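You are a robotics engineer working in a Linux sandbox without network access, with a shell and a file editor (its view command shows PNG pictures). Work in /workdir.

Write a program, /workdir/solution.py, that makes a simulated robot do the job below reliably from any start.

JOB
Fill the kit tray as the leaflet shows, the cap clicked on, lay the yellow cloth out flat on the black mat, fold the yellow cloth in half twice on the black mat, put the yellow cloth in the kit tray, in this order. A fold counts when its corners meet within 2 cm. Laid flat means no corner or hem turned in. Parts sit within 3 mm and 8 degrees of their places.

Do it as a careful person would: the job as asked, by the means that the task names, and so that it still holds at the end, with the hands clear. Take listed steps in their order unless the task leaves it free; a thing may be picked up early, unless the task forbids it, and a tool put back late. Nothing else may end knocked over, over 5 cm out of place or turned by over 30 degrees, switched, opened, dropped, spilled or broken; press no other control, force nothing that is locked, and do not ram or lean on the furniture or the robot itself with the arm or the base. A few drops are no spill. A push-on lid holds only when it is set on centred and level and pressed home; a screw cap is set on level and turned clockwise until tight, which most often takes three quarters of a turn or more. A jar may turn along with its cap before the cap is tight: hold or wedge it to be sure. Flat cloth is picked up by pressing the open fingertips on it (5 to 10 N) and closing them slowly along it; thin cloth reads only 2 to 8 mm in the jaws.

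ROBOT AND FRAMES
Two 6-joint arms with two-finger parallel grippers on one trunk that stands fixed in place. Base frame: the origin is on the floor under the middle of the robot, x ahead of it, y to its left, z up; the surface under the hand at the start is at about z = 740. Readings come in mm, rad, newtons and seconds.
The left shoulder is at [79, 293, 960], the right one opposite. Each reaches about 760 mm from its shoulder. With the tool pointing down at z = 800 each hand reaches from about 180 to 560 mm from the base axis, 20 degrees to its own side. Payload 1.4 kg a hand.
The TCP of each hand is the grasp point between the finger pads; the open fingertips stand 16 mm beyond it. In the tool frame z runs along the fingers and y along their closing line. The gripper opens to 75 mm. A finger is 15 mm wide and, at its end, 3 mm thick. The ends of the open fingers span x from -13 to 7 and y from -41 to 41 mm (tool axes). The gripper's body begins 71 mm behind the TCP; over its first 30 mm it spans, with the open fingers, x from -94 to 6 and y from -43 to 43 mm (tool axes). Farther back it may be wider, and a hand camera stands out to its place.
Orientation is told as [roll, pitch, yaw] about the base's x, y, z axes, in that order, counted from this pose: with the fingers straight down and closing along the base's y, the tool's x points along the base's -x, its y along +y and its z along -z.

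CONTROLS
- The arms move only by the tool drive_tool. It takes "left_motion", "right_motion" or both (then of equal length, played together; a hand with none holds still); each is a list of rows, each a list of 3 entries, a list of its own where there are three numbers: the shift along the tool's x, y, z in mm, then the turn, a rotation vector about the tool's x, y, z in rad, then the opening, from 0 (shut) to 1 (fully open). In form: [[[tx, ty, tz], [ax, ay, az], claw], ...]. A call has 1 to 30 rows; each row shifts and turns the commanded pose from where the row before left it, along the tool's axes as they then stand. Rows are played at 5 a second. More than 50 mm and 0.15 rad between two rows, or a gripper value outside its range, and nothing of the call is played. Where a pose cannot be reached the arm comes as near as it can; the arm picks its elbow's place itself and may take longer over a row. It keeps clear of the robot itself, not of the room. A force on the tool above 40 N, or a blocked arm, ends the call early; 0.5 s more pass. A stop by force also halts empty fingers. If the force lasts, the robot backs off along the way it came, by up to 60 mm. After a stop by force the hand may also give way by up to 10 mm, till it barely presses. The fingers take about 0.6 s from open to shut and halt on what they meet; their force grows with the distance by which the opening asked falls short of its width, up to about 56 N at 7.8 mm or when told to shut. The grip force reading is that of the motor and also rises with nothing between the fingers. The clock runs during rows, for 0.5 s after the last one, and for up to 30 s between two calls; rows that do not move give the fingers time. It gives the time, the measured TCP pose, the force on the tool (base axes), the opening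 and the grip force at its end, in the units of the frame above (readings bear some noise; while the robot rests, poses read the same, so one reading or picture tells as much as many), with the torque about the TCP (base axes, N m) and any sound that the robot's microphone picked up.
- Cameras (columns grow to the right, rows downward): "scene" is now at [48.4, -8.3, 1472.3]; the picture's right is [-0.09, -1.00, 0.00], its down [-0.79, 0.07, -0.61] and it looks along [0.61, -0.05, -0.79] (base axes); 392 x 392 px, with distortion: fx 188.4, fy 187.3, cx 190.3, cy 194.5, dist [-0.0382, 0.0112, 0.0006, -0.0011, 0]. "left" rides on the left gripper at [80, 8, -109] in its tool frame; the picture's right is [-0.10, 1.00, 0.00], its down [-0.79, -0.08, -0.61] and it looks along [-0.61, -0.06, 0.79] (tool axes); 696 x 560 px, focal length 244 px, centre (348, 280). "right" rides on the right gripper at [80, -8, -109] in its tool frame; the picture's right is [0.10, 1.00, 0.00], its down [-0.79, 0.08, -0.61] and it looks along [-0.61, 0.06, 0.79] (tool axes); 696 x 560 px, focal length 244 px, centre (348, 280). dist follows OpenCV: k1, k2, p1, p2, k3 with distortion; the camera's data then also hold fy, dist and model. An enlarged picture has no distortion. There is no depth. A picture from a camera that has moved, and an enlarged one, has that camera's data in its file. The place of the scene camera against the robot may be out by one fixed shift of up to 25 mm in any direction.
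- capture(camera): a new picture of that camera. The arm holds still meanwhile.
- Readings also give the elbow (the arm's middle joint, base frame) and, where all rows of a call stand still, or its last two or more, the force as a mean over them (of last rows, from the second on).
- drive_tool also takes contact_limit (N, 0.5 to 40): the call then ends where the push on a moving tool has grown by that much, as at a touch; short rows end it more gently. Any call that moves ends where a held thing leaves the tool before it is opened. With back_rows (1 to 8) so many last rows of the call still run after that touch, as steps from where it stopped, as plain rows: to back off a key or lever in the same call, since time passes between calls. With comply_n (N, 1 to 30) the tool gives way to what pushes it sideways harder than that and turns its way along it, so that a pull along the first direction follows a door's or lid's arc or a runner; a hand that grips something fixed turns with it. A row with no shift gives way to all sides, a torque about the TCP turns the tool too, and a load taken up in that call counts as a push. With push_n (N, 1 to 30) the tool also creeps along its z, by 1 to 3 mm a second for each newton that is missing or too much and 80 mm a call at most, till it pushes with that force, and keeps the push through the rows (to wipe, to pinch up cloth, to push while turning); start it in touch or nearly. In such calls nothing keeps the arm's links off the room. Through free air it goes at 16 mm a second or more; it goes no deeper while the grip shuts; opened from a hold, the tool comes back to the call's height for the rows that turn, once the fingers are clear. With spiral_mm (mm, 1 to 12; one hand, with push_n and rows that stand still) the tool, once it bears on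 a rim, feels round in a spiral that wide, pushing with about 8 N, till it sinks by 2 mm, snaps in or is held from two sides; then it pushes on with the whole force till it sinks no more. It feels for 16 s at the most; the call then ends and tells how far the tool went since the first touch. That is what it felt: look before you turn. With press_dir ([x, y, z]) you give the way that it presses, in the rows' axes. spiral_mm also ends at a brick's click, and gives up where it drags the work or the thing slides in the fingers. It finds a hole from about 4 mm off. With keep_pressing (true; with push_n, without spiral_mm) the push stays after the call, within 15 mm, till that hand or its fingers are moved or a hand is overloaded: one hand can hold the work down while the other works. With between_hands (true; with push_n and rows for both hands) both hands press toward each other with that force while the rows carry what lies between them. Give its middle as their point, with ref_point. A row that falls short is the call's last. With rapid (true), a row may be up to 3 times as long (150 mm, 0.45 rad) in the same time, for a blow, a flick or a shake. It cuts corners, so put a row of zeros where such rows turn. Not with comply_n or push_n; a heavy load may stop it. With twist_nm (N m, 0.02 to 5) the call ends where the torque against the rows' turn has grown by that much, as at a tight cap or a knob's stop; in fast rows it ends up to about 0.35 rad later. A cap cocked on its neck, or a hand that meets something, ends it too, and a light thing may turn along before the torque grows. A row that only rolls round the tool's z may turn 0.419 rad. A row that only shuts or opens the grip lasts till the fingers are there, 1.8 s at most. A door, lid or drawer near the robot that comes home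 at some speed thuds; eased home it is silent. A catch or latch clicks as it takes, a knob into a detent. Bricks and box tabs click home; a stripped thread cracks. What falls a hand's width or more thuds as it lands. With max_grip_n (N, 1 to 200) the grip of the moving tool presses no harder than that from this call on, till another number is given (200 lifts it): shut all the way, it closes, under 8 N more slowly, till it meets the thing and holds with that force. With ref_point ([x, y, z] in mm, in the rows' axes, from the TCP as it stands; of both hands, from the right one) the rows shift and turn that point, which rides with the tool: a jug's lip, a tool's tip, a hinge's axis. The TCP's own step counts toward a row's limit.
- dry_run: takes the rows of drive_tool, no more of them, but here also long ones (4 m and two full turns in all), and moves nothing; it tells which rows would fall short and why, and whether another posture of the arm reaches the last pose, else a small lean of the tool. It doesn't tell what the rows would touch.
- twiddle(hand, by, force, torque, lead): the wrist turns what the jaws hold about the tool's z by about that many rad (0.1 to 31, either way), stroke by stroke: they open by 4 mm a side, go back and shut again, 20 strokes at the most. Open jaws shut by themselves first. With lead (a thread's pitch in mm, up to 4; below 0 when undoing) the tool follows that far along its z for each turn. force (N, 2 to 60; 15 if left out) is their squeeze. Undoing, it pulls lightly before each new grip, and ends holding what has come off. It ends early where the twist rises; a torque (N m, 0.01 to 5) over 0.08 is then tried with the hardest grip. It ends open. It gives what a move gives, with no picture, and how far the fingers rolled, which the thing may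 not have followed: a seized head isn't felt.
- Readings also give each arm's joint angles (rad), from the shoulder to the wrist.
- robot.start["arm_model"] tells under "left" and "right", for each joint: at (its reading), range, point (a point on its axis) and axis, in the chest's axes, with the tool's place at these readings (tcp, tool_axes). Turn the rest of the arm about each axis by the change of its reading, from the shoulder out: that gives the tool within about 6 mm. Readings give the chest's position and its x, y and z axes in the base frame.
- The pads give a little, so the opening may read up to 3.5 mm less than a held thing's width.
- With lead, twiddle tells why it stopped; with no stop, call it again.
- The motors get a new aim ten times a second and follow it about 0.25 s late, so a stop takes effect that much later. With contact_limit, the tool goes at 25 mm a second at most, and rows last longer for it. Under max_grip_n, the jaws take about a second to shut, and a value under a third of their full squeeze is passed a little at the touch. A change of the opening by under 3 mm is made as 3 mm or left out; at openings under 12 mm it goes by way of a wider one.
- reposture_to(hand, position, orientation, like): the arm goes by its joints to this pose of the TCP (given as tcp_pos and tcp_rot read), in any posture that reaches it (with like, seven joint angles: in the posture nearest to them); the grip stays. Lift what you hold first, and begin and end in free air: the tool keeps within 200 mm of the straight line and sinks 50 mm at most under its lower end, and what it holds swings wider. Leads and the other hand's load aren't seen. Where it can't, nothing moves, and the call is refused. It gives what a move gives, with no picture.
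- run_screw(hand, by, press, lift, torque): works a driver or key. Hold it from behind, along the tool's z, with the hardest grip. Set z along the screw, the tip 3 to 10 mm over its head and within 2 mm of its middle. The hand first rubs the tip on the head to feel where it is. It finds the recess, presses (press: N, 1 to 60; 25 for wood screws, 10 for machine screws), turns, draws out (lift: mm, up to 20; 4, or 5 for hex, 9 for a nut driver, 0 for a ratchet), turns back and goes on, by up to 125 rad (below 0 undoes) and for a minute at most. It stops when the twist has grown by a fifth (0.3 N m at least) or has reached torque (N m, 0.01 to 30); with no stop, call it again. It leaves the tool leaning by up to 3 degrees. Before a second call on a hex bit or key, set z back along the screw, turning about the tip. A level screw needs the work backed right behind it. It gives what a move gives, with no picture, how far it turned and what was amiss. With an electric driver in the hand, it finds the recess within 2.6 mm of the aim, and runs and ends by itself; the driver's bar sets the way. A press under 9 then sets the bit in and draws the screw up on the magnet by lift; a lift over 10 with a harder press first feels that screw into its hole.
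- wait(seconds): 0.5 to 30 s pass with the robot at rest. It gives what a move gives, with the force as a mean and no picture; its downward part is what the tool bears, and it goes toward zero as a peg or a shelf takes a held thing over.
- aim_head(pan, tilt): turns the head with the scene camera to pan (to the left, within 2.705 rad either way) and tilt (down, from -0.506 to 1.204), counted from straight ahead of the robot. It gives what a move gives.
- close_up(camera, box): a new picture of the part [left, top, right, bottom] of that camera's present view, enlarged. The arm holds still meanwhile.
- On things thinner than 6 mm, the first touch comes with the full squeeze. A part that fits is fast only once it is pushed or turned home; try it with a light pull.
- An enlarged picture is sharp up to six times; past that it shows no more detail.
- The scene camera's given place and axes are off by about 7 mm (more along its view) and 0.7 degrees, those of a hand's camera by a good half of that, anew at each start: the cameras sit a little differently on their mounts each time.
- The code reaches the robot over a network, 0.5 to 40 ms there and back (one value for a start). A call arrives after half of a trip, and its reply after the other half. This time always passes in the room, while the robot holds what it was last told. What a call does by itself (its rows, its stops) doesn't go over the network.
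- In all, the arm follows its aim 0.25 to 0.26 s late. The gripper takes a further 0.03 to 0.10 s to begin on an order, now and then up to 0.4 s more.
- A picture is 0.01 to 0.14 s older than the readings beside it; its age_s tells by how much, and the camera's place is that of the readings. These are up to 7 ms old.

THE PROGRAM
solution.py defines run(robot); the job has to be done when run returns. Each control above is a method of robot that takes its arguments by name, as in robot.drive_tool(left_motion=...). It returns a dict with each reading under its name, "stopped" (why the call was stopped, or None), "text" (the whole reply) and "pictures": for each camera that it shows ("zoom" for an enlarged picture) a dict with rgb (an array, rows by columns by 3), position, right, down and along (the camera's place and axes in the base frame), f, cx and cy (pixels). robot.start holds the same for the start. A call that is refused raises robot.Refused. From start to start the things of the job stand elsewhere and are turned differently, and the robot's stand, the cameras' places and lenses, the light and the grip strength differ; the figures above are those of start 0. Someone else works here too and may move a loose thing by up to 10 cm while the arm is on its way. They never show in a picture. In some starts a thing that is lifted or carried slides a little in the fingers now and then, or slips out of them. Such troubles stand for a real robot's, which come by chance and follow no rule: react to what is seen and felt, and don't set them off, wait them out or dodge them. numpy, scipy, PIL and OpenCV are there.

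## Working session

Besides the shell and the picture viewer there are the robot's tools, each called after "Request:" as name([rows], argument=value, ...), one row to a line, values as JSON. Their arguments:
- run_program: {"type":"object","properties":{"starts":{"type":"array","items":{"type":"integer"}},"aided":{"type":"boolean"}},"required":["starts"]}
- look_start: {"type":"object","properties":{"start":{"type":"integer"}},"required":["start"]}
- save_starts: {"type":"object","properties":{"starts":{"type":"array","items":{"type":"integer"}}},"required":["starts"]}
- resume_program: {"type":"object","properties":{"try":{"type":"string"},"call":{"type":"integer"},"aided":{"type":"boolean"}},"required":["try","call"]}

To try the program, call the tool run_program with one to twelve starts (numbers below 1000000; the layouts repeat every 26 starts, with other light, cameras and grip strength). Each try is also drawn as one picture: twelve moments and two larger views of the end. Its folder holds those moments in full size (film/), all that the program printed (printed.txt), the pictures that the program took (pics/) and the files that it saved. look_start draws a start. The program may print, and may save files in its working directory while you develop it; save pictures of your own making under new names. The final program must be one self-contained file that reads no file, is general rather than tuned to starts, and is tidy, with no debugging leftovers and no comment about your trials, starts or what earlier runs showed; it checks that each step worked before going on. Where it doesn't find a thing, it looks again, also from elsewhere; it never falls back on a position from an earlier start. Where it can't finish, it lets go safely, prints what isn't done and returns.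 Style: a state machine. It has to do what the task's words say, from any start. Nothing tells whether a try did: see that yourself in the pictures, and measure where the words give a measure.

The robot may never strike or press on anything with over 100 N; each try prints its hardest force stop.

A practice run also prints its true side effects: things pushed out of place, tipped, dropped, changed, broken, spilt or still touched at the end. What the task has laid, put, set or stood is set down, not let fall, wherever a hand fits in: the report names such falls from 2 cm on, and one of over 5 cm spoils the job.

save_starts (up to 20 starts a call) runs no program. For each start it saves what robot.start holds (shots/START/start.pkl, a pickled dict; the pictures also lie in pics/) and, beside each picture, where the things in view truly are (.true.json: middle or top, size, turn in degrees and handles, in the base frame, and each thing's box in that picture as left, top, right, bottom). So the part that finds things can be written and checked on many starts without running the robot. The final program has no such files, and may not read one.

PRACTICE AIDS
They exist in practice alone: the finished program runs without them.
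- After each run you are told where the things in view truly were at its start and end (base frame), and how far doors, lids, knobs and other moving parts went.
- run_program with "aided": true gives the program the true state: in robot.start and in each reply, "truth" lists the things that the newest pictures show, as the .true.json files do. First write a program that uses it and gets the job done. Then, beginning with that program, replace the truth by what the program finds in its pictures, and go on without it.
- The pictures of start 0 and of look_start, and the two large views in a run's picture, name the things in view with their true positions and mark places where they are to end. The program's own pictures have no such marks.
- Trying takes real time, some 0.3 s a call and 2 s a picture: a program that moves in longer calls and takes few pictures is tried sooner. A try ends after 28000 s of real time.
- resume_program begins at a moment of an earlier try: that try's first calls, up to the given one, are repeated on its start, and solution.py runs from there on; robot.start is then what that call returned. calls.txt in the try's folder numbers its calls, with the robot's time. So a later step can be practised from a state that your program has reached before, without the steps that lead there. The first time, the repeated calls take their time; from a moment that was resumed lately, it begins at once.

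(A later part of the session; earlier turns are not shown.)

Request:
run_program(starts=[155,123,146,133,131,112,150,147,137,140,143,134], aided=true)

```text
start 155: the program ran to its end; ended at 870 s after 625 calls; force stops 0; side effects: none; picture: runs/174_start155/film.png
truly, at the start (base frame, mm): screen spray middle [405.0, -93.0, 784.0], turned -49.0 degrees; dust brush middle [409.0, -242.0, 776.0], turned 34.0 degrees; swab tube middle [396.0, -345.0, 773.0], turned 160.0 degrees; spray cap middle [625.0, -222.0, 753.0], turned -60.0 degrees; yellow cloth middle [490.0, 186.0, 756.0], its own corners [[579.0, 260.0, 742.0], [522.0, 176.0, 741.0], [499.0, 85.0, 741.0], [429.0, 244.0, 710.0]], 32% lying open; black mat top [344.0, -111.0, 740.0], turned -135.0 degrees; kit tray top [620.0, -12.0, 744.0], turned 46.0 degrees; thumb nut middle [283.0, -361.0, 745.0], turned -135.0 degrees; thumb nut middle [320.0, -397.0, 745.0], turned -135.0 degrees; thumb nut middle [356.0, -434.0, 745.0], turned -135.0 degrees; kit tray middle [599.0, -35.0, 755.0], turned 46.0 degrees; thumb nut middle [393.0, -471.0, 745.0], turned -135.0 degrees; face plate middle [258.0, -499.0, 755.0], turned -135.0 degrees; panel rest middle [258.0, -499.0, 746.0], turned -135.0 degrees; encoder knob middle [375.0, -573.0, 747.0], turned -135.0 degrees
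truly, at the end (base frame, mm): screen spray middle [549.0, 0.0, 787.0], turned -27.0 degrees; dust brush middle [591.0, -41.0, 780.0], turned 37.0 degrees; swab tube middle [630.0, -80.0, 777.0], turned -175.0 degrees; spray cap middle [549.0, 0.0, 823.0], turned -19.0 degrees; yellow cloth middle [389.0, -99.0, 742.0], its own corners [[387.0, 81.0, 741.0], [569.0, -95.0, 741.0], [388.0, -279.0, 744.0], [235.0, -99.0, 741.0]], 100% lying open; black mat top [344.0, -111.0, 740.0], turned -135.0 degrees; kit tray top [675.0, 48.0, 744.0], turned 45.0 degrees; face plate middle [258.0, -499.0, 755.0], turned -135.0 degrees; panel rest middle [258.0, -499.0, 746.0], turned -135.0 degrees; terminal case middle [134.0, -622.0, 766.0], turned -135.0 degrees; thumb nut middle [283.0, -361.0, 745.0], turned -135.0 degrees; thumb nut middle [320.0, -397.0, 745.0], turned -135.0 degrees; thumb nut middle [356.0, -434.0, 745.0], turned -135.0 degrees; encoder knob middle [332.0, -615.0, 747.0], turned -135.0 degrees; encoder knob middle [375.0, -573.0, 747.0], turned -135.0 degrees; thumb nut middle [393.0, -471.0, 745.0], turned -135.0 degrees

start 123: the program ran to its end; ended at 993 s after 671 calls; force stops 0; side effects: none; picture: runs/174_start123/film.png
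truly, at the start (base frame, mm): screen spray middle [473.0, -170.0, 784.0], turned 36.0 degrees; dust brush middle [483.0, -234.0, 776.0], turned -74.0 degrees; swab tube middle [318.0, -202.0, 773.0], turned -100.0 degrees; spray cap middle [494.0, -330.0, 753.0], turned 155.0 degrees; yellow cloth middle [518.0, 171.0, 759.0], its own corners [[553.0, 234.0, 741.0], [548.0, 151.0, 741.0], [476.0, 151.0, 810.0], [473.0, 224.0, 742.0]], 20% lying open; black mat top [344.0, -111.0, 740.0], turned -135.0 degrees; kit tray top [609.0, 10.0, 744.0], turned 59.0 degrees; face plate middle [258.0, -499.0, 755.0], turned -135.0 degrees; panel rest middle [258.0, -499.0, 746.0], turned -135.0 degrees; thumb nut middle [320.0, -397.0, 745.0], turned -135.0 degrees; thumb nut middle [356.0, -434.0, 745.0], turned -135.0 degrees; thumb nut middle [283.0, -361.0, 745.0], turned -135.0 degrees; thumb nut middle [393.0, -471.0, 745.0], turned -135.0 degrees; encoder knob middle [375.0, -573.0, 747.0], turned -135.0 degrees; encoder knob middle [332.0, -615.0, 747.0], turned -135.0 degrees; terminal case middle [134.0, -622.0, 766.0], turned -135.0 degrees
truly, at the end (base frame, mm): screen spray middle [565.0, 3.0, 787.0], turned 34.0 degrees; dust brush middle [615.0, -28.0, 780.0], turned -60.0 degrees; swab tube middle [663.0, -56.0, 777.0], turned -114.0 degrees; spray cap middle [565.0, 3.0, 823.0], turned -175.0 degrees; yellow cloth middle [383.0, -76.0, 745.0], its own corners [[207.0, -68.0, 741.0], [404.0, 15.0, 755.0], [558.0, -70.0, 741.0], [376.0, -223.0, 741.0]], 85% lying open; black mat top [344.0, -111.0, 740.0], turned -135.0 degrees; kit tray top [675.0, 78.0, 744.0], turned 59.0 degrees; face plate middle [258.0, -499.0, 755.0], turned -135.0 degrees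; panel rest middle [258.0, -499.0, 746.0], turned -135.0 degrees; terminal case middle [134.0, -622.0, 766.0], turned -135.0 degrees; thumb nut middle [283.0, -361.0, 745.0], turned -135.0 degrees; thumb nut middle [320.0, -397.0, 745.0], turned -135.0 degrees; encoder knob middle [332.0, -615.0, 747.0], turned -135.0 degrees; thumb nut middle [356.0, -434.0, 745.0], turned -135.0 degrees; encoder knob middle [375.0, -573.0, 747.0], turned -135.0 degrees; thumb nut middle [393.0, -471.0, 745.0], turned -135.0 degrees

start 146: the program ran to its end; ended at 2449 s after 1319 calls; force stops 0; side effects: none; picture: runs/174_start146/film.png
truly, at the start (base frame, mm): screen spray middle [545.0, -217.0, 784.0], turned -69.0 degrees; dust brush middle [352.0, -346.0, 776.0], turned -124.0 degrees; swab tube middle [483.0, -255.0, 773.0], turned 131.0 degrees; spray cap middle [406.0, -228.0, 753.0], turned -134.0 degrees; yellow cloth middle [486.0, 100.0, 758.0], its own corners [[581.0, 169.0, 742.0], [512.0, 98.0, 741.0], [483.0, -9.0, 741.0], [422.0, 170.0, 741.0]], 32% lying open; black mat top [309.0, -146.0, 740.0], turned -135.0 degrees; kit tray top [600.0, -29.0, 744.0], turned -135.0 degrees; face plate middle [223.0, -534.0, 755.0], turned -135.0 degrees; panel rest middle [223.0, -534.0, 746.0], turned -135.0 degrees; thumb nut middle [284.0, -433.0, 745.0], turned -135.0 degrees; thumb nut middle [321.0, -470.0, 745.0], turned -135.0 degrees; thumb nut middle [247.0, -396.0, 745.0], turned -135.0 degrees; thumb nut middle [358.0, -506.0, 745.0], turned -135.0 degrees; encoder knob middle [339.0, -608.0, 747.0], turned -135.0 degrees; encoder knob middle [297.0, -651.0, 747.0], turned -135.0 degrees; terminal case middle [99.0, -658.0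, 766.0], turned -135.0 degrees
truly, at the end (base frame, mm): screen spray middle [728.0, -3.0, 787.0], turned -44.0 degrees; dust brush middle [689.0, 42.0, 780.0], turned -177.0 degrees; swab tube middle [653.0, 83.0, 777.0], turned -117.0 degrees; spray cap middle [728.0, -3.0, 823.0], turned -125.0 degrees; yellow cloth middle [558.0, 175.0, 755.0], its own corners [[594.0, 213.0, 741.0], [580.0, 170.0, 741.0], [575.0, 76.0, 741.0], [474.0, 227.0, 741.0]], 29% lying open; black mat top [309.0, -146.0, 740.0], turned -135.0 degrees; kit tray top [600.0, -41.0, 744.0], turned -138.0 degrees; face plate middle [223.0, -534.0, 755.0], turned -135.0 degrees; panel rest middle [223.0, -534.0, 746.0], turned -135.0 degrees; terminal case middle [99.0, -658.0, 766.0], turned -135.0 degrees; thumb nut middle [247.0, -396.0, 745.0], turned -135.0 degrees; thumb nut middle [284.0, -433.0, 745.0], turned -135.0 degrees; thumb nut middle [321.0, -470.0, 745.0], turned -135.0 degrees; encoder knob middle [297.0, -651.0, 747.0], turned -135.0 degrees; thumb nut middle [358.0, -506.0, 745.0], turned -135.0 degrees; encoder knob middle [339.0, -608.0, 747.0], turned -135.0 degrees
Stopped in the step 'survey', as the brush is not in view. Not done: putting the brush in its place, laying the cloth out flat, folding it twice, putting the cloth in the tray.

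start 133: the program ran to its end; ended at 836 s after 586 calls; force stops 0; side effects: none; picture: runs/174_start133/film.png
truly, at the start (base frame, mm): screen spray middle [361.0, -264.0, 784.0], turned 113.0 degrees; dust brush middle [406.0, -421.0, 776.0], turned 57.0 degrees; swab tube middle [492.0, -264.0, 773.0], turned 162.0 degrees; spray cap middle [584.0, -208.0, 753.0], turned -31.0 degrees; yellow cloth middle [455.0, 75.0, 757.0], its own corners [[552.0, 140.0, 741.0], [493.0, 66.0, 741.0], [445.0, -36.0, 741.0], [396.0, 139.0, 709.0]], 34% lying open; black mat top [344.0, -182.0, 740.0], turned -135.0 degrees; kit tray top [636.0, -64.0, 744.0], turned -135.0 degrees; thumb nut middle [283.0, -431.0, 745.0], turned -135.0 degrees; thumb nut middle [320.0, -468.0, 745.0], turned -135.0 degrees; thumb nut middle [356.0, -505.0, 745.0], turned -135.0 degrees; thumb nut middle [393.0, -542.0, 745.0], turned -135.0 degrees; face plate middle [258.0, -569.0, 755.0], turned -135.0 degrees; panel rest middle [258.0, -569.0, 746.0], turned -135.0 degrees; care kit leaflet middle [761.0, -311.0, 873.0], turned -122.0 degrees; encoder knob middle [375.0, -644.0, 747.0], turned -135.0 degrees
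truly, at the end (base frame, mm): screen spray middle [765.0, -21.0, 787.0], turned 158.0 degrees; dust brush middle [723.0, 21.0, 780.0], turned 49.0 degrees; swab tube middle [685.0, 60.0, 777.0], turned 126.0 degrees; spray cap middle [765.0, -21.0, 823.0], turned -51.0 degrees; yellow cloth middle [639.0, -69.0, 752.0], its own corners [[643.0, -153.0, 747.0], [636.0, -149.0, 760.0], [644.0, -146.0, 745.0], [637.0, -151.0, 747.0]], 25% lying open; black mat top [344.0, -182.0, 740.0], turned -135.0 degrees; kit tray top [638.0, -66.0, 744.0], turned -136.0 degrees; face plate middle [258.0, -569.0, 755.0], turned -135.0 degrees; panel rest middle [258.0, -569.0, 746.0], turned -135.0 degrees; thumb nut middle [283.0, -431.0, 745.0], turned -135.0 degrees; thumb nut middle [320.0, -468.0, 745.0], turned -135.0 degrees; terminal case middle [134.0, -693.0, 766.0], turned -135.0 degrees; thumb nut middle [356.0, -505.0, 745.0], turned -135.0 degrees; thumb nut middle [393.0, -542.0, 745.0], turned -135.0 degrees; encoder knob middle [375.0, -644.0, 747.0], turned -135.0 degrees; keyboard unit middle [-18.0, -756.0, 745.0], turned -133.0 degrees

start 131: the program ran to its end; ended at 846 s after 593 calls; force stops 0; side effects: none; picture: runs/174_start131/film.png
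truly, at the start (base frame, mm): screen spray middle [452.0, 51.0, 784.0], turned -21.0 degrees; dust brush middle [631.0, -18.0, 776.0], turned -145.0 degrees; swab tube middle [613.0, 40.0, 773.0], turned 82.0 degrees; spray cap middle [372.0, 131.0, 753.0], turned -147.0 degrees; yellow cloth middle [282.0, 377.0, 756.0], its own corners [[271.0, 496.0, 742.0], [249.0, 396.0, 741.0], [366.0, 311.0, 741.0], [185.0, 366.0, 738.0]], 33% lying open; black mat top [372.0, 65.0, 740.0], turned -90.0 degrees; kit tray top [495.0, 354.0, 744.0], turned -90.0 degrees; kit tray middle [495.0, 385.0, 755.0], turned -90.0 degrees; thumb nut middle [505.0, -155.0, 745.0], turned -90.0 degrees; face plate middle [585.0, -270.0, 755.0], turned -90.0 degrees; panel rest middle [585.0, -270.0, 746.0], turned -90.0 degrees; terminal case middle [585.0, -445.0, 766.0], turned -90.0 degrees; thumb nut middle [557.0, -155.0, 745.0], turned -90.0 degrees; keyboard unit middle [522.0, -597.0, 745.0], turned -88.0 degrees; thumb nut middle [609.0, -155.0, 745.0], turned -90.0 degrees
truly, at the end (base frame, mm): screen spray middle [543.0, 476.0, 787.0], turned 77.0 degrees; dust brush middle [485.0, 474.0, 780.0], turned -106.0 degrees; swab tube middle [429.0, 473.0, 777.0], turned 131.0 degrees; spray cap middle [543.0, 476.0, 823.0], turned -97.0 degrees; yellow cloth middle [487.0, 340.0, 756.0], its own corners [[435.0, 427.0, 748.0], [419.0, 327.0, 757.0], [479.0, 427.0, 747.0], [468.0, 429.0, 749.0]], 29% lying open; black mat top [372.0, 65.0, 740.0], turned -90.0 degrees; kit tray top [490.0, 352.0, 744.0], turned -89.0 degrees; kit tray middle [490.0, 383.0, 755.0], turned -89.0 degrees

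start 112: the program ran to its end; ended at 1070 s after 716 calls; force stops 0; side effects: none; picture: runs/174_start112/film.png
truly, at the start (base frame, mm): screen spray middle [649.0, -218.0, 784.0], turned 125.0 degrees; dust brush middle [503.0, -259.0, 776.0], turned 79.0 degrees; swab tube middle [568.0, -77.0, 773.0], turned 95.0 degrees; spray cap middle [413.0, -80.0, 753.0], turned 53.0 degrees; yellow cloth middle [354.0, 11.0, 758.0], its own corners [[311.0, 114.0, 741.0], [366.0, 36.0, 741.0], [449.0, 2.0, 745.0], [270.0, -38.0, 741.0]], 30% lying open; black mat top [422.0, -235.0, 740.0], turned -90.0 degrees; kit tray top [545.0, 54.0, 744.0], turned -90.0 degrees; kit tray middle [545.0, 85.0, 755.0], turned -90.0 degrees; thumb nut middle [555.0, -455.0, 745.0], turned -90.0 degrees; thumb nut middle [607.0, -455.0, 745.0], turned -90.0 degrees
truly, at the end (base frame, mm): screen spray middle [597.0, 177.0, 787.0], turned -160.0 degrees; dust brush middle [538.0, 176.0, 780.0], turned 176.0 degrees; swab tube middle [483.0, 176.0, 777.0], turned 172.0 degrees; spray cap middle [597.0, 177.0, 823.0], turned 86.0 degrees; yellow cloth middle [543.0, 53.0, 748.0], its own corners [[607.0, -5.0, 749.0], [605.0, 1.0, 745.0], [606.0, 0.0, 746.0], [610.0, -2.0, 748.0]], 26% lying open; black mat top [422.0, -235.0, 740.0], turned -90.0 degrees; kit tray top [543.0, 54.0, 744.0], turned -89.0 degrees

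start 150: the program ran to its end; ended at 768 s after 546 calls; force stops 0; side effects: none; picture: runs/174_start150/film.png
truly, at the start (base frame, mm): screen spray middle [780.0, -170.0, 784.0], turned -50.0 degrees; dust brush middle [500.0, -166.0, 776.0], turned 70.0 degrees; swab tube middle [599.0, -218.0, 773.0], turned 65.0 degrees; spray cap middle [488.0, -102.0, 753.0], turned 29.0 degrees; yellow cloth middle [423.0, 135.0, 759.0], its own corners [[392.0, 247.0, 741.0], [444.0, 163.0, 741.0], [518.0, 105.0, 757.0], [341.0, 87.0, 741.0]], 30% lying open; black mat top [472.0, -85.0, 740.0], turned -90.0 degrees; kit tray top [595.0, 204.0, 744.0], turned -90.0 degrees; kit tray middle [595.0, 235.0, 755.0], turned -90.0 degrees; thumb nut middle [605.0, -305.0, 745.0], turned -90.0 degrees
truly, at the end (base frame, mm): screen spray middle [642.0, 326.0, 787.0], turned 5.0 degrees; dust brush middle [583.0, 324.0, 780.0], turned 154.0 degrees; swab tube middle [528.0, 323.0, 777.0], turned 163.0 degrees; spray cap middle [642.0, 326.0, 823.0], turned 98.0 degrees; yellow cloth middle [590.0, 206.0, 756.0], its own corners [[660.0, 153.0, 755.0], [653.0, 166.0, 758.0], [616.0, 133.0, 745.0], [622.0, 146.0, 745.0]], 23% lying open; black mat top [472.0, -85.0, 740.0], turned -90.0 degrees; kit tray top [589.0, 203.0, 744.0], turned -89.0 degrees

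start 147: the program ran to its end; ended at 555 s after 427 calls; force stops 0; side effects: none; picture: runs/174_start147/film.png
truly, at the start (base frame, mm): screen spray middle [667.0, 347.0, 784.0], turned -114.0 degrees; dust brush middle [595.0, 169.0, 776.0], turned -62.0 degrees; swab tube middle [460.0, -7.0, 773.0], turned -99.0 degrees; spray cap middle [569.0, 325.0, 753.0], turned -84.0 degrees; yellow cloth middle [308.0, 519.0, 759.0], its own corners [[339.0, 642.0, 743.0], [315.0, 533.0, 741.0], [382.0, 456.0, 741.0], [211.0, 513.0, 741.0]], 31% lying open; black mat top [372.0, 215.0, 740.0], turned -90.0 degrees; kit tray top [495.0, 504.0, 744.0], turned -90.0 degrees; keyboard unit middle [522.0, -447.0, 745.0], turned -88.0 degrees; kit tray middle [495.0, 535.0, 755.0], turned -90.0 degrees; terminal case middle [585.0, -295.0, 766.0], turned -90.0 degrees; display unit middle [612.0, -447.0, 744.0], turned -92.0 degrees; cell cradle middle [535.0, -570.0, 744.0], turned -90.0 degrees; face plate middle [585.0, -120.0, 755.0], turned -90.0 degrees; panel rest middle [585.0, -120.0, 746.0], turned -90.0 degrees; thumb nut middle [505.0, -5.0, 745.0], turned -90.0 degrees
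truly, at the end (base frame, mm): screen spray middle [550.0, 627.0, 787.0], turned -60.0 degrees; dust brush middle [490.0, 626.0, 780.0], turned -32.0 degrees; swab tube middle [435.0, 624.0, 777.0], turned 6.0 degrees; spray cap middle [550.0, 627.0, 823.0], turned -51.0 degrees; yellow cloth middle [489.0, 500.0, 750.0], its own corners [[433.0, 568.0, 749.0], [431.0, 559.0, 746.0], [429.0, 558.0, 745.0], [431.0, 561.0, 750.0]], 26% lying open; black mat top [372.0, 215.0, 740.0], turned -90.0 degrees; kit tray top [495.0, 504.0, 744.0], turned -89.0 degrees; kit tray middle [495.0, 535.0, 755.0], turned -89.0 degrees

start 137: the program ran to its end; ended at 956 s after 731 calls; force stops 0; side effects: none; picture: runs/174_start137/film.png
truly, at the start (base frame, mm): screen spray middle [343.0, -36.0, 784.0], turned -169.0 degrees; dust brush middle [458.0, -394.0, 776.0], turned -154.0 degrees; swab tube middle [561.0, -321.0, 773.0], turned -90.0 degrees; spray cap middle [638.0, -266.0, 753.0], turned 62.0 degrees; yellow cloth middle [308.0, 97.0, 757.0], its own corners [[338.0, 202.0, 741.0], [330.0, 124.0, 741.0], [381.0, 16.0, 752.0], [203.0, 104.0, 741.0]], 33% lying open; black mat top [372.0, -185.0, 740.0], turned -90.0 degrees; kit tray top [495.0, 104.0, 744.0], turned -90.0 degrees; kit tray middle [495.0, 135.0, 755.0], turned -90.0 degrees; thumb nut middle [505.0, -405.0, 745.0], turned -90.0 degrees
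truly, at the end (base frame, mm): screen spray middle [545.0, 227.0, 787.0], turned -60.0 degrees; dust brush middle [485.0, 227.0, 780.0], turned -47.0 degrees; swab tube middle [430.0, 226.0, 777.0], turned 23.0 degrees; spray cap middle [545.0, 227.0, 823.0], turned 148.0 degrees; yellow cloth middle [488.0, 104.0, 749.0], its own corners [[541.0, 43.0, 746.0], [556.0, 47.0, 747.0], [554.0, 45.0, 757.0], [541.0, 45.0, 745.0]], 26% lying open; black mat top [372.0, -185.0, 740.0], turned -90.0 degrees; kit tray top [491.0, 105.0, 744.0], turned -89.0 degrees

start 140: the program ran to its end; ended at 1056 s after 803 calls; force stops 0; side effects: none; picture: runs/174_start140/film.png
truly, at the start (base frame, mm): screen spray middle [612.0, -235.0, 784.0], turned -142.0 degrees; dust brush middle [691.0, 91.0, 776.0], turned -70.0 degrees; swab tube middle [461.0, -78.0, 773.0], turned -149.0 degrees; spray cap middle [590.0, -52.0, 753.0], turned 147.0 degrees; yellow cloth middle [352.0, 194.0, 758.0], its own corners [[359.0, 304.0, 741.0], [362.0, 214.0, 741.0], [427.0, 120.0, 741.0], [256.0, 195.0, 741.0]], 31% lying open; black mat top [422.0, -135.0, 740.0], turned -90.0 degrees; kit tray top [545.0, 154.0, 744.0], turned -90.0 degrees; kit tray middle [545.0, 185.0, 755.0], turned -90.0 degrees; thumb nut middle [555.0, -355.0, 745.0], turned -90.0 degrees; thumb nut middle [607.0, -355.0, 745.0], turned -90.0 degrees; face plate middle [635.0, -470.0, 755.0], turned -90.0 degrees; panel rest middle [635.0, -470.0, 746.0], turned -90.0 degrees; thumb nut middle [659.0, -355.0, 745.0], turned -90.0 degrees
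truly, at the end (base frame, mm): screen spray middle [595.0, 277.0, 787.0], turned -4.0 degrees; dust brush middle [536.0, 276.0, 780.0], turned -52.0 degrees; swab tube middle [481.0, 276.0, 777.0], turned -84.0 degrees; spray cap middle [595.0, 277.0, 823.0], turned -174.0 degrees; yellow cloth middle [546.0, 155.0, 748.0], its own corners [[608.0, 95.0, 747.0], [611.0, 98.0, 749.0], [600.0, 92.0, 751.0], [606.0, 95.0, 745.0]], 27% lying open; black mat top [422.0, -135.0, 740.0], turned -90.0 degrees; kit tray top [541.0, 154.0, 744.0], turned -89.0 degrees

start 143: the program ran to its end; ended at 2192 s after 1042 calls; force stops 0; side effects: none; picture: runs/174_start143/film.png
truly, at the start (base frame, mm): screen spray middle [407.0, -13.0, 784.0], turned 120.0 degrees; dust brush middle [551.0, -151.0, 776.0], turned 142.0 degrees; swab tube middle [470.0, -336.0, 773.0], turned 63.0 degrees; spray cap middle [453.0, -243.0, 753.0], turned -48.0 degrees; yellow cloth middle [464.0, 111.0, 759.0], its own corners [[529.0, 198.0, 741.0], [495.0, 108.0, 741.0], [487.0, 7.0, 741.0], [389.0, 159.0, 741.0]], 29% lying open; black mat top [344.0, -111.0, 740.0], turned -135.0 degrees; kit tray top [636.0, 6.0, 744.0], turned -135.0 degrees; face plate middle [258.0, -499.0, 755.0], turned -135.0 degrees; panel rest middle [258.0, -499.0, 746.0], turned -135.0 degrees; thumb nut middle [320.0, -397.0, 745.0], turned -135.0 degrees; thumb nut middle [356.0, -434.0, 745.0], turned -135.0 degrees; thumb nut middle [283.0, -361.0, 745.0], turned -135.0 degrees; thumb nut middle [393.0, -471.0, 745.0], turned -135.0 degrees; encoder knob middle [375.0, -573.0, 747.0], turned -135.0 degrees; encoder knob middle [332.0, -615.0, 747.0], turned -135.0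 degrees; terminal case middle [134.0, -622.0, 766.0], turned -135.0 degrees
truly, at the end (base frame, mm): screen spray middle [498.0, -295.0, 756.0], turned 94.0 degrees; dust brush middle [268.0, -297.0, 751.0], turned 120.0 degrees; swab tube middle [486.0, -370.0, 753.0], turned 41.0 degrees; spray cap middle [334.0, -36.0, 753.0], turned -13.0 degrees; yellow cloth middle [474.0, 129.0, 758.0], its own corners [[503.0, 203.0, 741.0], [513.0, 135.0, 741.0], [532.0, 65.0, 741.0], [380.0, 156.0, 741.0]], 30% lying open; black mat top [344.0, -111.0, 740.0], turned -135.0 degrees; kit tray top [273.0, -280.0, 769.0], turned -176.0 degrees; terminal case middle [134.0, -622.0, 766.0], turned -135.0 degrees; face plate middle [258.0, -499.0, 755.0], turned -135.0 degrees; panel rest middle [258.0, -499.0, 746.0], turned -135.0 degrees; thumb nut middle [283.0, -361.0, 745.0], turned -135.0 degrees; encoder knob middle [332.0, -615.0, 747.0], turned -135.0 degrees; thumb nut middle [320.0, -397.0, 745.0], turned -135.0 degrees; keyboard unit middle [-18.0, -685.0, 745.0], turned -133.0 degrees; thumb nut middle [356.0, -434.0, 745.0], turned -135.0 degrees; encoder knob middle [375.0, -573.0, 747.0], turned -135.0 degrees
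Stopped in the step 'survey', as the brush is not in view. Not done: putting the spray in its place, putting the cap in its place, putting the brush in its place, putting the tube in its place, laying the cloth out flat, folding it twice, putting the cloth in the tray.

start 134: the program ran to its end; ended at 982 s after 657 calls; force stops 0; side effects: none; picture: runs/174_start134/film.png
truly, at the start (base frame, mm): screen spray middle [440.0, 189.0, 784.0], turned 10.0 degrees; dust brush middle [627.0, -40.0, 776.0], turned -26.0 degrees; swab tube middle [621.0, 192.0, 773.0], turned 64.0 degrees; spray cap middle [448.0, 21.0, 753.0], turned 166.0 degrees; yellow cloth middle [370.0, 444.0, 761.0], its own corners [[366.0, 543.0, 742.0], [368.0, 466.0, 741.0], [448.0, 373.0, 741.0], [295.0, 443.0, 741.0]], 29% lying open; black mat top [422.0, 115.0, 740.0], turned -90.0 degrees; kit tray top [545.0, 404.0, 744.0], turned -90.0 degrees; kit tray middle [545.0, 435.0, 755.0], turned -90.0 degrees; terminal case middle [635.0, -395.0, 766.0], turned -90.0 degrees; keyboard unit middle [572.0, -547.0, 745.0], turned -88.0 degrees; face plate middle [635.0, -220.0, 755.0], turned -90.0 degrees; thumb nut middle [555.0, -105.0, 745.0], turned -90.0 degrees; panel rest middle [635.0, -220.0, 746.0], turned -90.0 degrees; thumb nut middle [607.0, -105.0, 745.0], turned -90.0 degrees
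truly, at the end (base frame, mm): screen spray middle [600.0, 526.0, 787.0], turned 72.0 degrees; dust brush middle [541.0, 526.0, 780.0], turned 33.0 degrees; swab tube middle [486.0, 525.0, 777.0], turned 107.0 degrees; spray cap middle [600.0, 526.0, 823.0], turned -137.0 degrees; yellow cloth middle [507.0, 111.0, 744.0], its own corners [[543.0, 259.0, 743.0], [613.0, 41.0, 750.0], [427.0, -45.0, 741.0], [369.0, 206.0, 742.0]], 80% lying open; black mat top [422.0, 115.0, 740.0], turned -90.0 degrees; kit tray top [544.0, 404.0, 744.0], turned -90.0 degrees
```

```bash
cd /workdir; ls runs | tail -14; wc -l src/*.py; cat dev/params.txt; cat runs/174_start143/log.txt | cut -c1-220 | head -80
```

```text
173_start128
173_start129
174_start112
174_start123
174_start131
174_start133
174_start134
174_start137
174_start140
174_start143
174_start146
174_start147
174_start150
174_start155
    28 src/00_head.py
   283 src/10_geometry.py
   303 src/20_arm.py
   407 src/30_rig.py
   250 src/40_tray.py
   132 src/55_cloth_sight.py
   150 src/58_bench.py
   352 src/59_parts.py
   311 src/60_cloth_moves.py
   308 src/61_spreading.py
   388 src/62_folding.py
   321 src/80_job.py
  3233 total
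max=11, tmax=1300
STATE calibrate 0.0 0 0
STATE survey 70.5 4 78
STATE fetch_tray 71.3 6 84
fetch [  -0. -240.]
spray set_down right tilt 0.3 [ 388. -356.  740.]
   sight spray [1.1 2.1 0.2]
   gap 30.7 miss [0.1 1.8 0.8]
   in hand [-1.   0.4  0.6] [-0.1 -1.   0. ] [np.float64(0.75), np.float64(0.76)]
STATE survey 97.5 7 110
STATE fetch_tray 100.1 8 117
fetch [  -0. -240.]
cap set_down right tilt 0.4 [348. -38. 740.]
   sight cap [ 2.2 -1.   0.1]
   gap 24.0 miss [ 1.7 -0.2  1.2]
   in hand [-2.2  0.3  2.8] [-0.   0.3  0. ] [np.float64(0.93), np.float64(0.27)]
STATE survey 123.1 9 139
STATE fetch_tray 127.9 10 147
fetch [  -0. -240.]
brush set_down right tilt 0.3 [ 317. -286.  740.]
   sight brush [5.9 1.9 0. ]
   gap 19.5 miss [0.3 2.  2.3]
   in hand [ 2.5  0.1 -1.8] [-0.  -1.6  0. ] [np.float64(1.0), np.float64(0.94)]
STATE survey 153.1 11 168
STATE fetch_tray 155.7 12 174
fetch [  -0. -240.]
   tray seen [ 3.2 -0.7] 0.7
   wall 2.6 [-0.2 -1.2  0.9]
STATE survey 178.7 12 195
STATE fill 187.3 13 206
spray insert right tilt 0.5 [ 607. -112.  744.]
   sight spray [ 4.2 -1.6 -0.1]
   gap 30.7 miss [-0.1  0.2  1.6]
   in hand [-0.7  0.2  1. ] [ 0.  -0.5 -0. ] [np.float64(0.78), np.float64(0.78)]
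   hole [2.3 1.6] 2.0 0.62
   hole [3.7 1.8] 3.9 0.62
   lined up 15 [-2.5 -0.5] height -1.4
   dipped 2.0 [-4.  -1.2 -6.4] [ 1.3  0.  -0.3]
   in 18.3 [-4.1 -1.1  4.5] 0
   pressed 3 18.1 [-3.5 -0.5  3.5] 0
   pressed 6 16.2 [-9.4 -3.4  5.2] 0
   hole [ 2.  -1.6] 1.5 0.62
   in hand [ 1.2 -0.  -2.4] [-0.   0.2  0. ] [np.float64(0.79), np.float64(0.69)]
   by touch [-1.7 -1.8  0. ] moved [-3.2 -2.4  4. ]
   hole [12.8 10.1] -4.1 0.11
TROUBLE the spray did not get to its place
   in hand [-1.3  0.1  2.7] [ 0.   1.1 -0. ] [np.float64(0.77), np.float64(0.6)]
STATE survey 238.6 15 263
   peeked brush None
   peeked brush None
   peeked brush None
   peeked brush None
   peeked brush None
   peeked brush None
   peeked brush None
   peeked brush None
   peeked brush None
   peeked brush None
   peeked brush None
STATE clear 369.9 18 368
   clear [476.22 -39.  ] True
STATE survey 386.6 18 401
   peeked brush None
   peeked brush None
   peeked brush None
   peeked brush None
   peeked brush None
   peeked brush None
   peeked brush None
   peeked brush None
   peeked brush None
   peeked brush None
   peeked brush None
TROUBLE the brush is not in view
STATE survey 537.9 24 517
   peeked brush None
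   peeked brush None
   peeked brush None
   peeked brush None
   peeked brush None
   peeked brush None
```

```bash
cd /workdir; cat runs/174_start146/log.txt | cut -c1-220 | head -90
```

```text
STATE calibrate 0.0 0 0
STATE survey 68.1 4 79
STATE fetch_tray 68.9 5 86
fetch [   0. -200.]
spray set_down right tilt 0.4 [ 435. -387.  740.]
   sight spray [ 3.7 -4.2  0.1]
   gap 30.4 miss [2.2 0.4 1.4]
   in hand [-0.3  0.2 -1. ] [-0.  -1.1  0. ] [np.float64(0.67), np.float64(0.51)]
STATE survey 93.7 6 115
STATE fetch_tray 96.4 7 122
fetch [   0. -200.]
cap set_down right tilt 0.3 [358. -34. 740.]
   sight cap [ 4.4 -3.1  0.1]
   gap 23.8 miss [ 1.2  0.7 -0.4]
   in hand [-2.8 -0.   1.3] [-0.  -0.3  0. ] [np.float64(0.96), np.float64(0.5)]
STATE survey 118.9 9 149
STATE fetch_tray 123.8 9 157
fetch [   0. -200.]
tube set_down right tilt 0.3 [ 291. -248.  740.]
   sight tube [ 3.2 -2.9 -0.2]
   gap 24.8 miss [ 1.9  0.3 -0. ]
   in hand [-0.8  0.4 -0.8] [-0.1 -2.7  0. ] [np.float64(1.0), np.float64(1.0)]
STATE survey 146.8 10 183
STATE fetch_tray 151.8 11 191
fetch [   0. -200.]
   tray seen [3.6 0.1] 0.59
   wall 2.8 [-0.2 -0.4 -1.6]
STATE survey 175.0 12 220
STATE fill 183.4 12 231
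spray insert right tilt 0.5 [ 606. -116.  744.]
   sight spray [ 1.3 -6.8 -0.1]
   gap 30.8 miss [0.5 0.8 0.6]
   in hand [1.6 0.7 1.2] [-0.2  1.   0.1] [np.float64(0.84), np.float64(0.68)]
   hole [ 0.5 -2.6] 6.1 0.63
   hole [ 1.5 -4.4] 6.0 0.63
   lined up 12 [-0.7  0.4] height 5.7
   dipped 16.0 [-0.5  0.6 -3.4] [-2.8 -0.7  3.3]
   hole [ 1.  -3.8] 5.5 0.63
   in hand [ 0.5  0.1 -1.7] [-0.1 -0.4  0.1] [np.float64(0.84), np.float64(0.42)]
   by touch [-2.5 -2.1  0. ] moved [-1.3 -1.2  1.7]
   hole [ 1.2 -2.8] 6.6 0.63
   hole [ 0.8 -2. ] 6.1 0.62
   lined up 5 [0.5 0.2] height 7.1
   dipped 12.5 [-0.4 -1.2 -4.8] [-2.1 -0.7  0.7]
   in 0.1 [-1.1 -0.3  1.2] 0
STATE survey 228.4 13 290
STATE fill 235.0 14 299
cap insert right tilt 0.5 [ 605. -115.  810.]
   sight cap [6.3 3.2 0.4]
   gap 23.4 miss [2.3 0.4 0.7]
   in hand [-0.5  0.2 -0.4] [-0.  -1.5  0. ] [np.float64(0.96), np.float64(0.55)]
   spray [ 3.7 -4.2  2. ] [ 0.2 -0.2] 0.61
   spray [ 3.  -6.4  1.7] [ 0.  -0.1] 0.59
   lined up 8 [-0.2  0.6] height 8.6
   dipped 9.5 [-1.3  0.1 -4.5] [ 0.9 -0.2  1.2]
   lined up 5 [-0.3 -0.5] height 2.9
   dipped 16.0 [ 4.6  1.8 -1.3] [-0.3  0.   3.3]
   spray [ 6.9 -3.9  2.3] [0.3 0.1] 0.67
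   in hand [ 0.1  0.1 -0.1] [-0.  0.  0.] [np.float64(1.0), np.float64(0.35)]
   by touch [-2.4 -1.8  0. ] moved [-2.5 -0.9  2. ]
   spray [ 3.8 -3.4  2.5] [0.1 0. ] 0.69
   spray [ 3.1 -3.6  2.5] [0.1 0. ] 0.67
   lined up 2 [0.2 0.1] height 3.9
   dipped 6.0 [-1.4 -0.5 -2.9] [2.7 1.1 0.9]
   lined up 2 [ 0.6 -0.2] height 2.3
   dipped 16.0 [3.  1.2 0.4] [10.   2.5  4.2]
   spray [ 3.5 -3.2  1.8] [0.1 0. ] 0.64
   in hand [-1.   0.1  2.4] [-0.   0.2  0. ] [np.float64(0.96), np.float64(0.21)]
   by touch [3.2 1.4 0. ] moved [-1.1 -0.4  0.9]
   spray [ 3.8 -3.4  2.3] [0.1 0. ] 0.65
   spray [ 3.6 -3.8  2.8] [0.1 0. ] 0.64
   lined up 7 [0.2 0.7] height 4.5
   dipped 9.5 [ 0.1  1.1 -2.3] [ 4.4  0.4 -0.1]
   lined up 6 [-0.1  0.2] height -0.2
   dipped 16.0 [ 1.6  0.3 -1. ] [-0.2  0.   3. ]
   spray [ 4.2 -4.5  1.3] [ 0.2 -0.3] 0.62
   in hand [-0.   0.   0.7] [-0.   0.2  0. ] [np.float64(0.96), np.float64(0.19)]
   by touch [0.6 1.4 0. ] moved [-0.4 -0.2  0.3]
   spray [ 4.3 -4.1  2.1] [ 0.2 -0.1] 0.62
   spray [ 4.5 -6.   2.7] [0.1 0.1] 0.63
   lined up 4 [0.4 0.2] height 2.8
   dipped 9.5 [-1.8  0.3 -5.5] [-8.7 -3.2 -0.2]
   lined up 3 [0.1 0.3] height 2.1
   dipped 12.5 [-1.6 -1.2 -7.8] [7.  2.5 0.5]
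   in -0.1 [10.7  3.7  2.6] 0
   pressed 6 -1.9 [-6.3 -2.1  6.4] 0
   pressed 10 -3.4 [ 4.8  2.  12.4] 1
STATE survey 322.3 16 415
STATE fill 328.5 17 424
brush insert right tilt 0.5 [563. -75. 744.]
```

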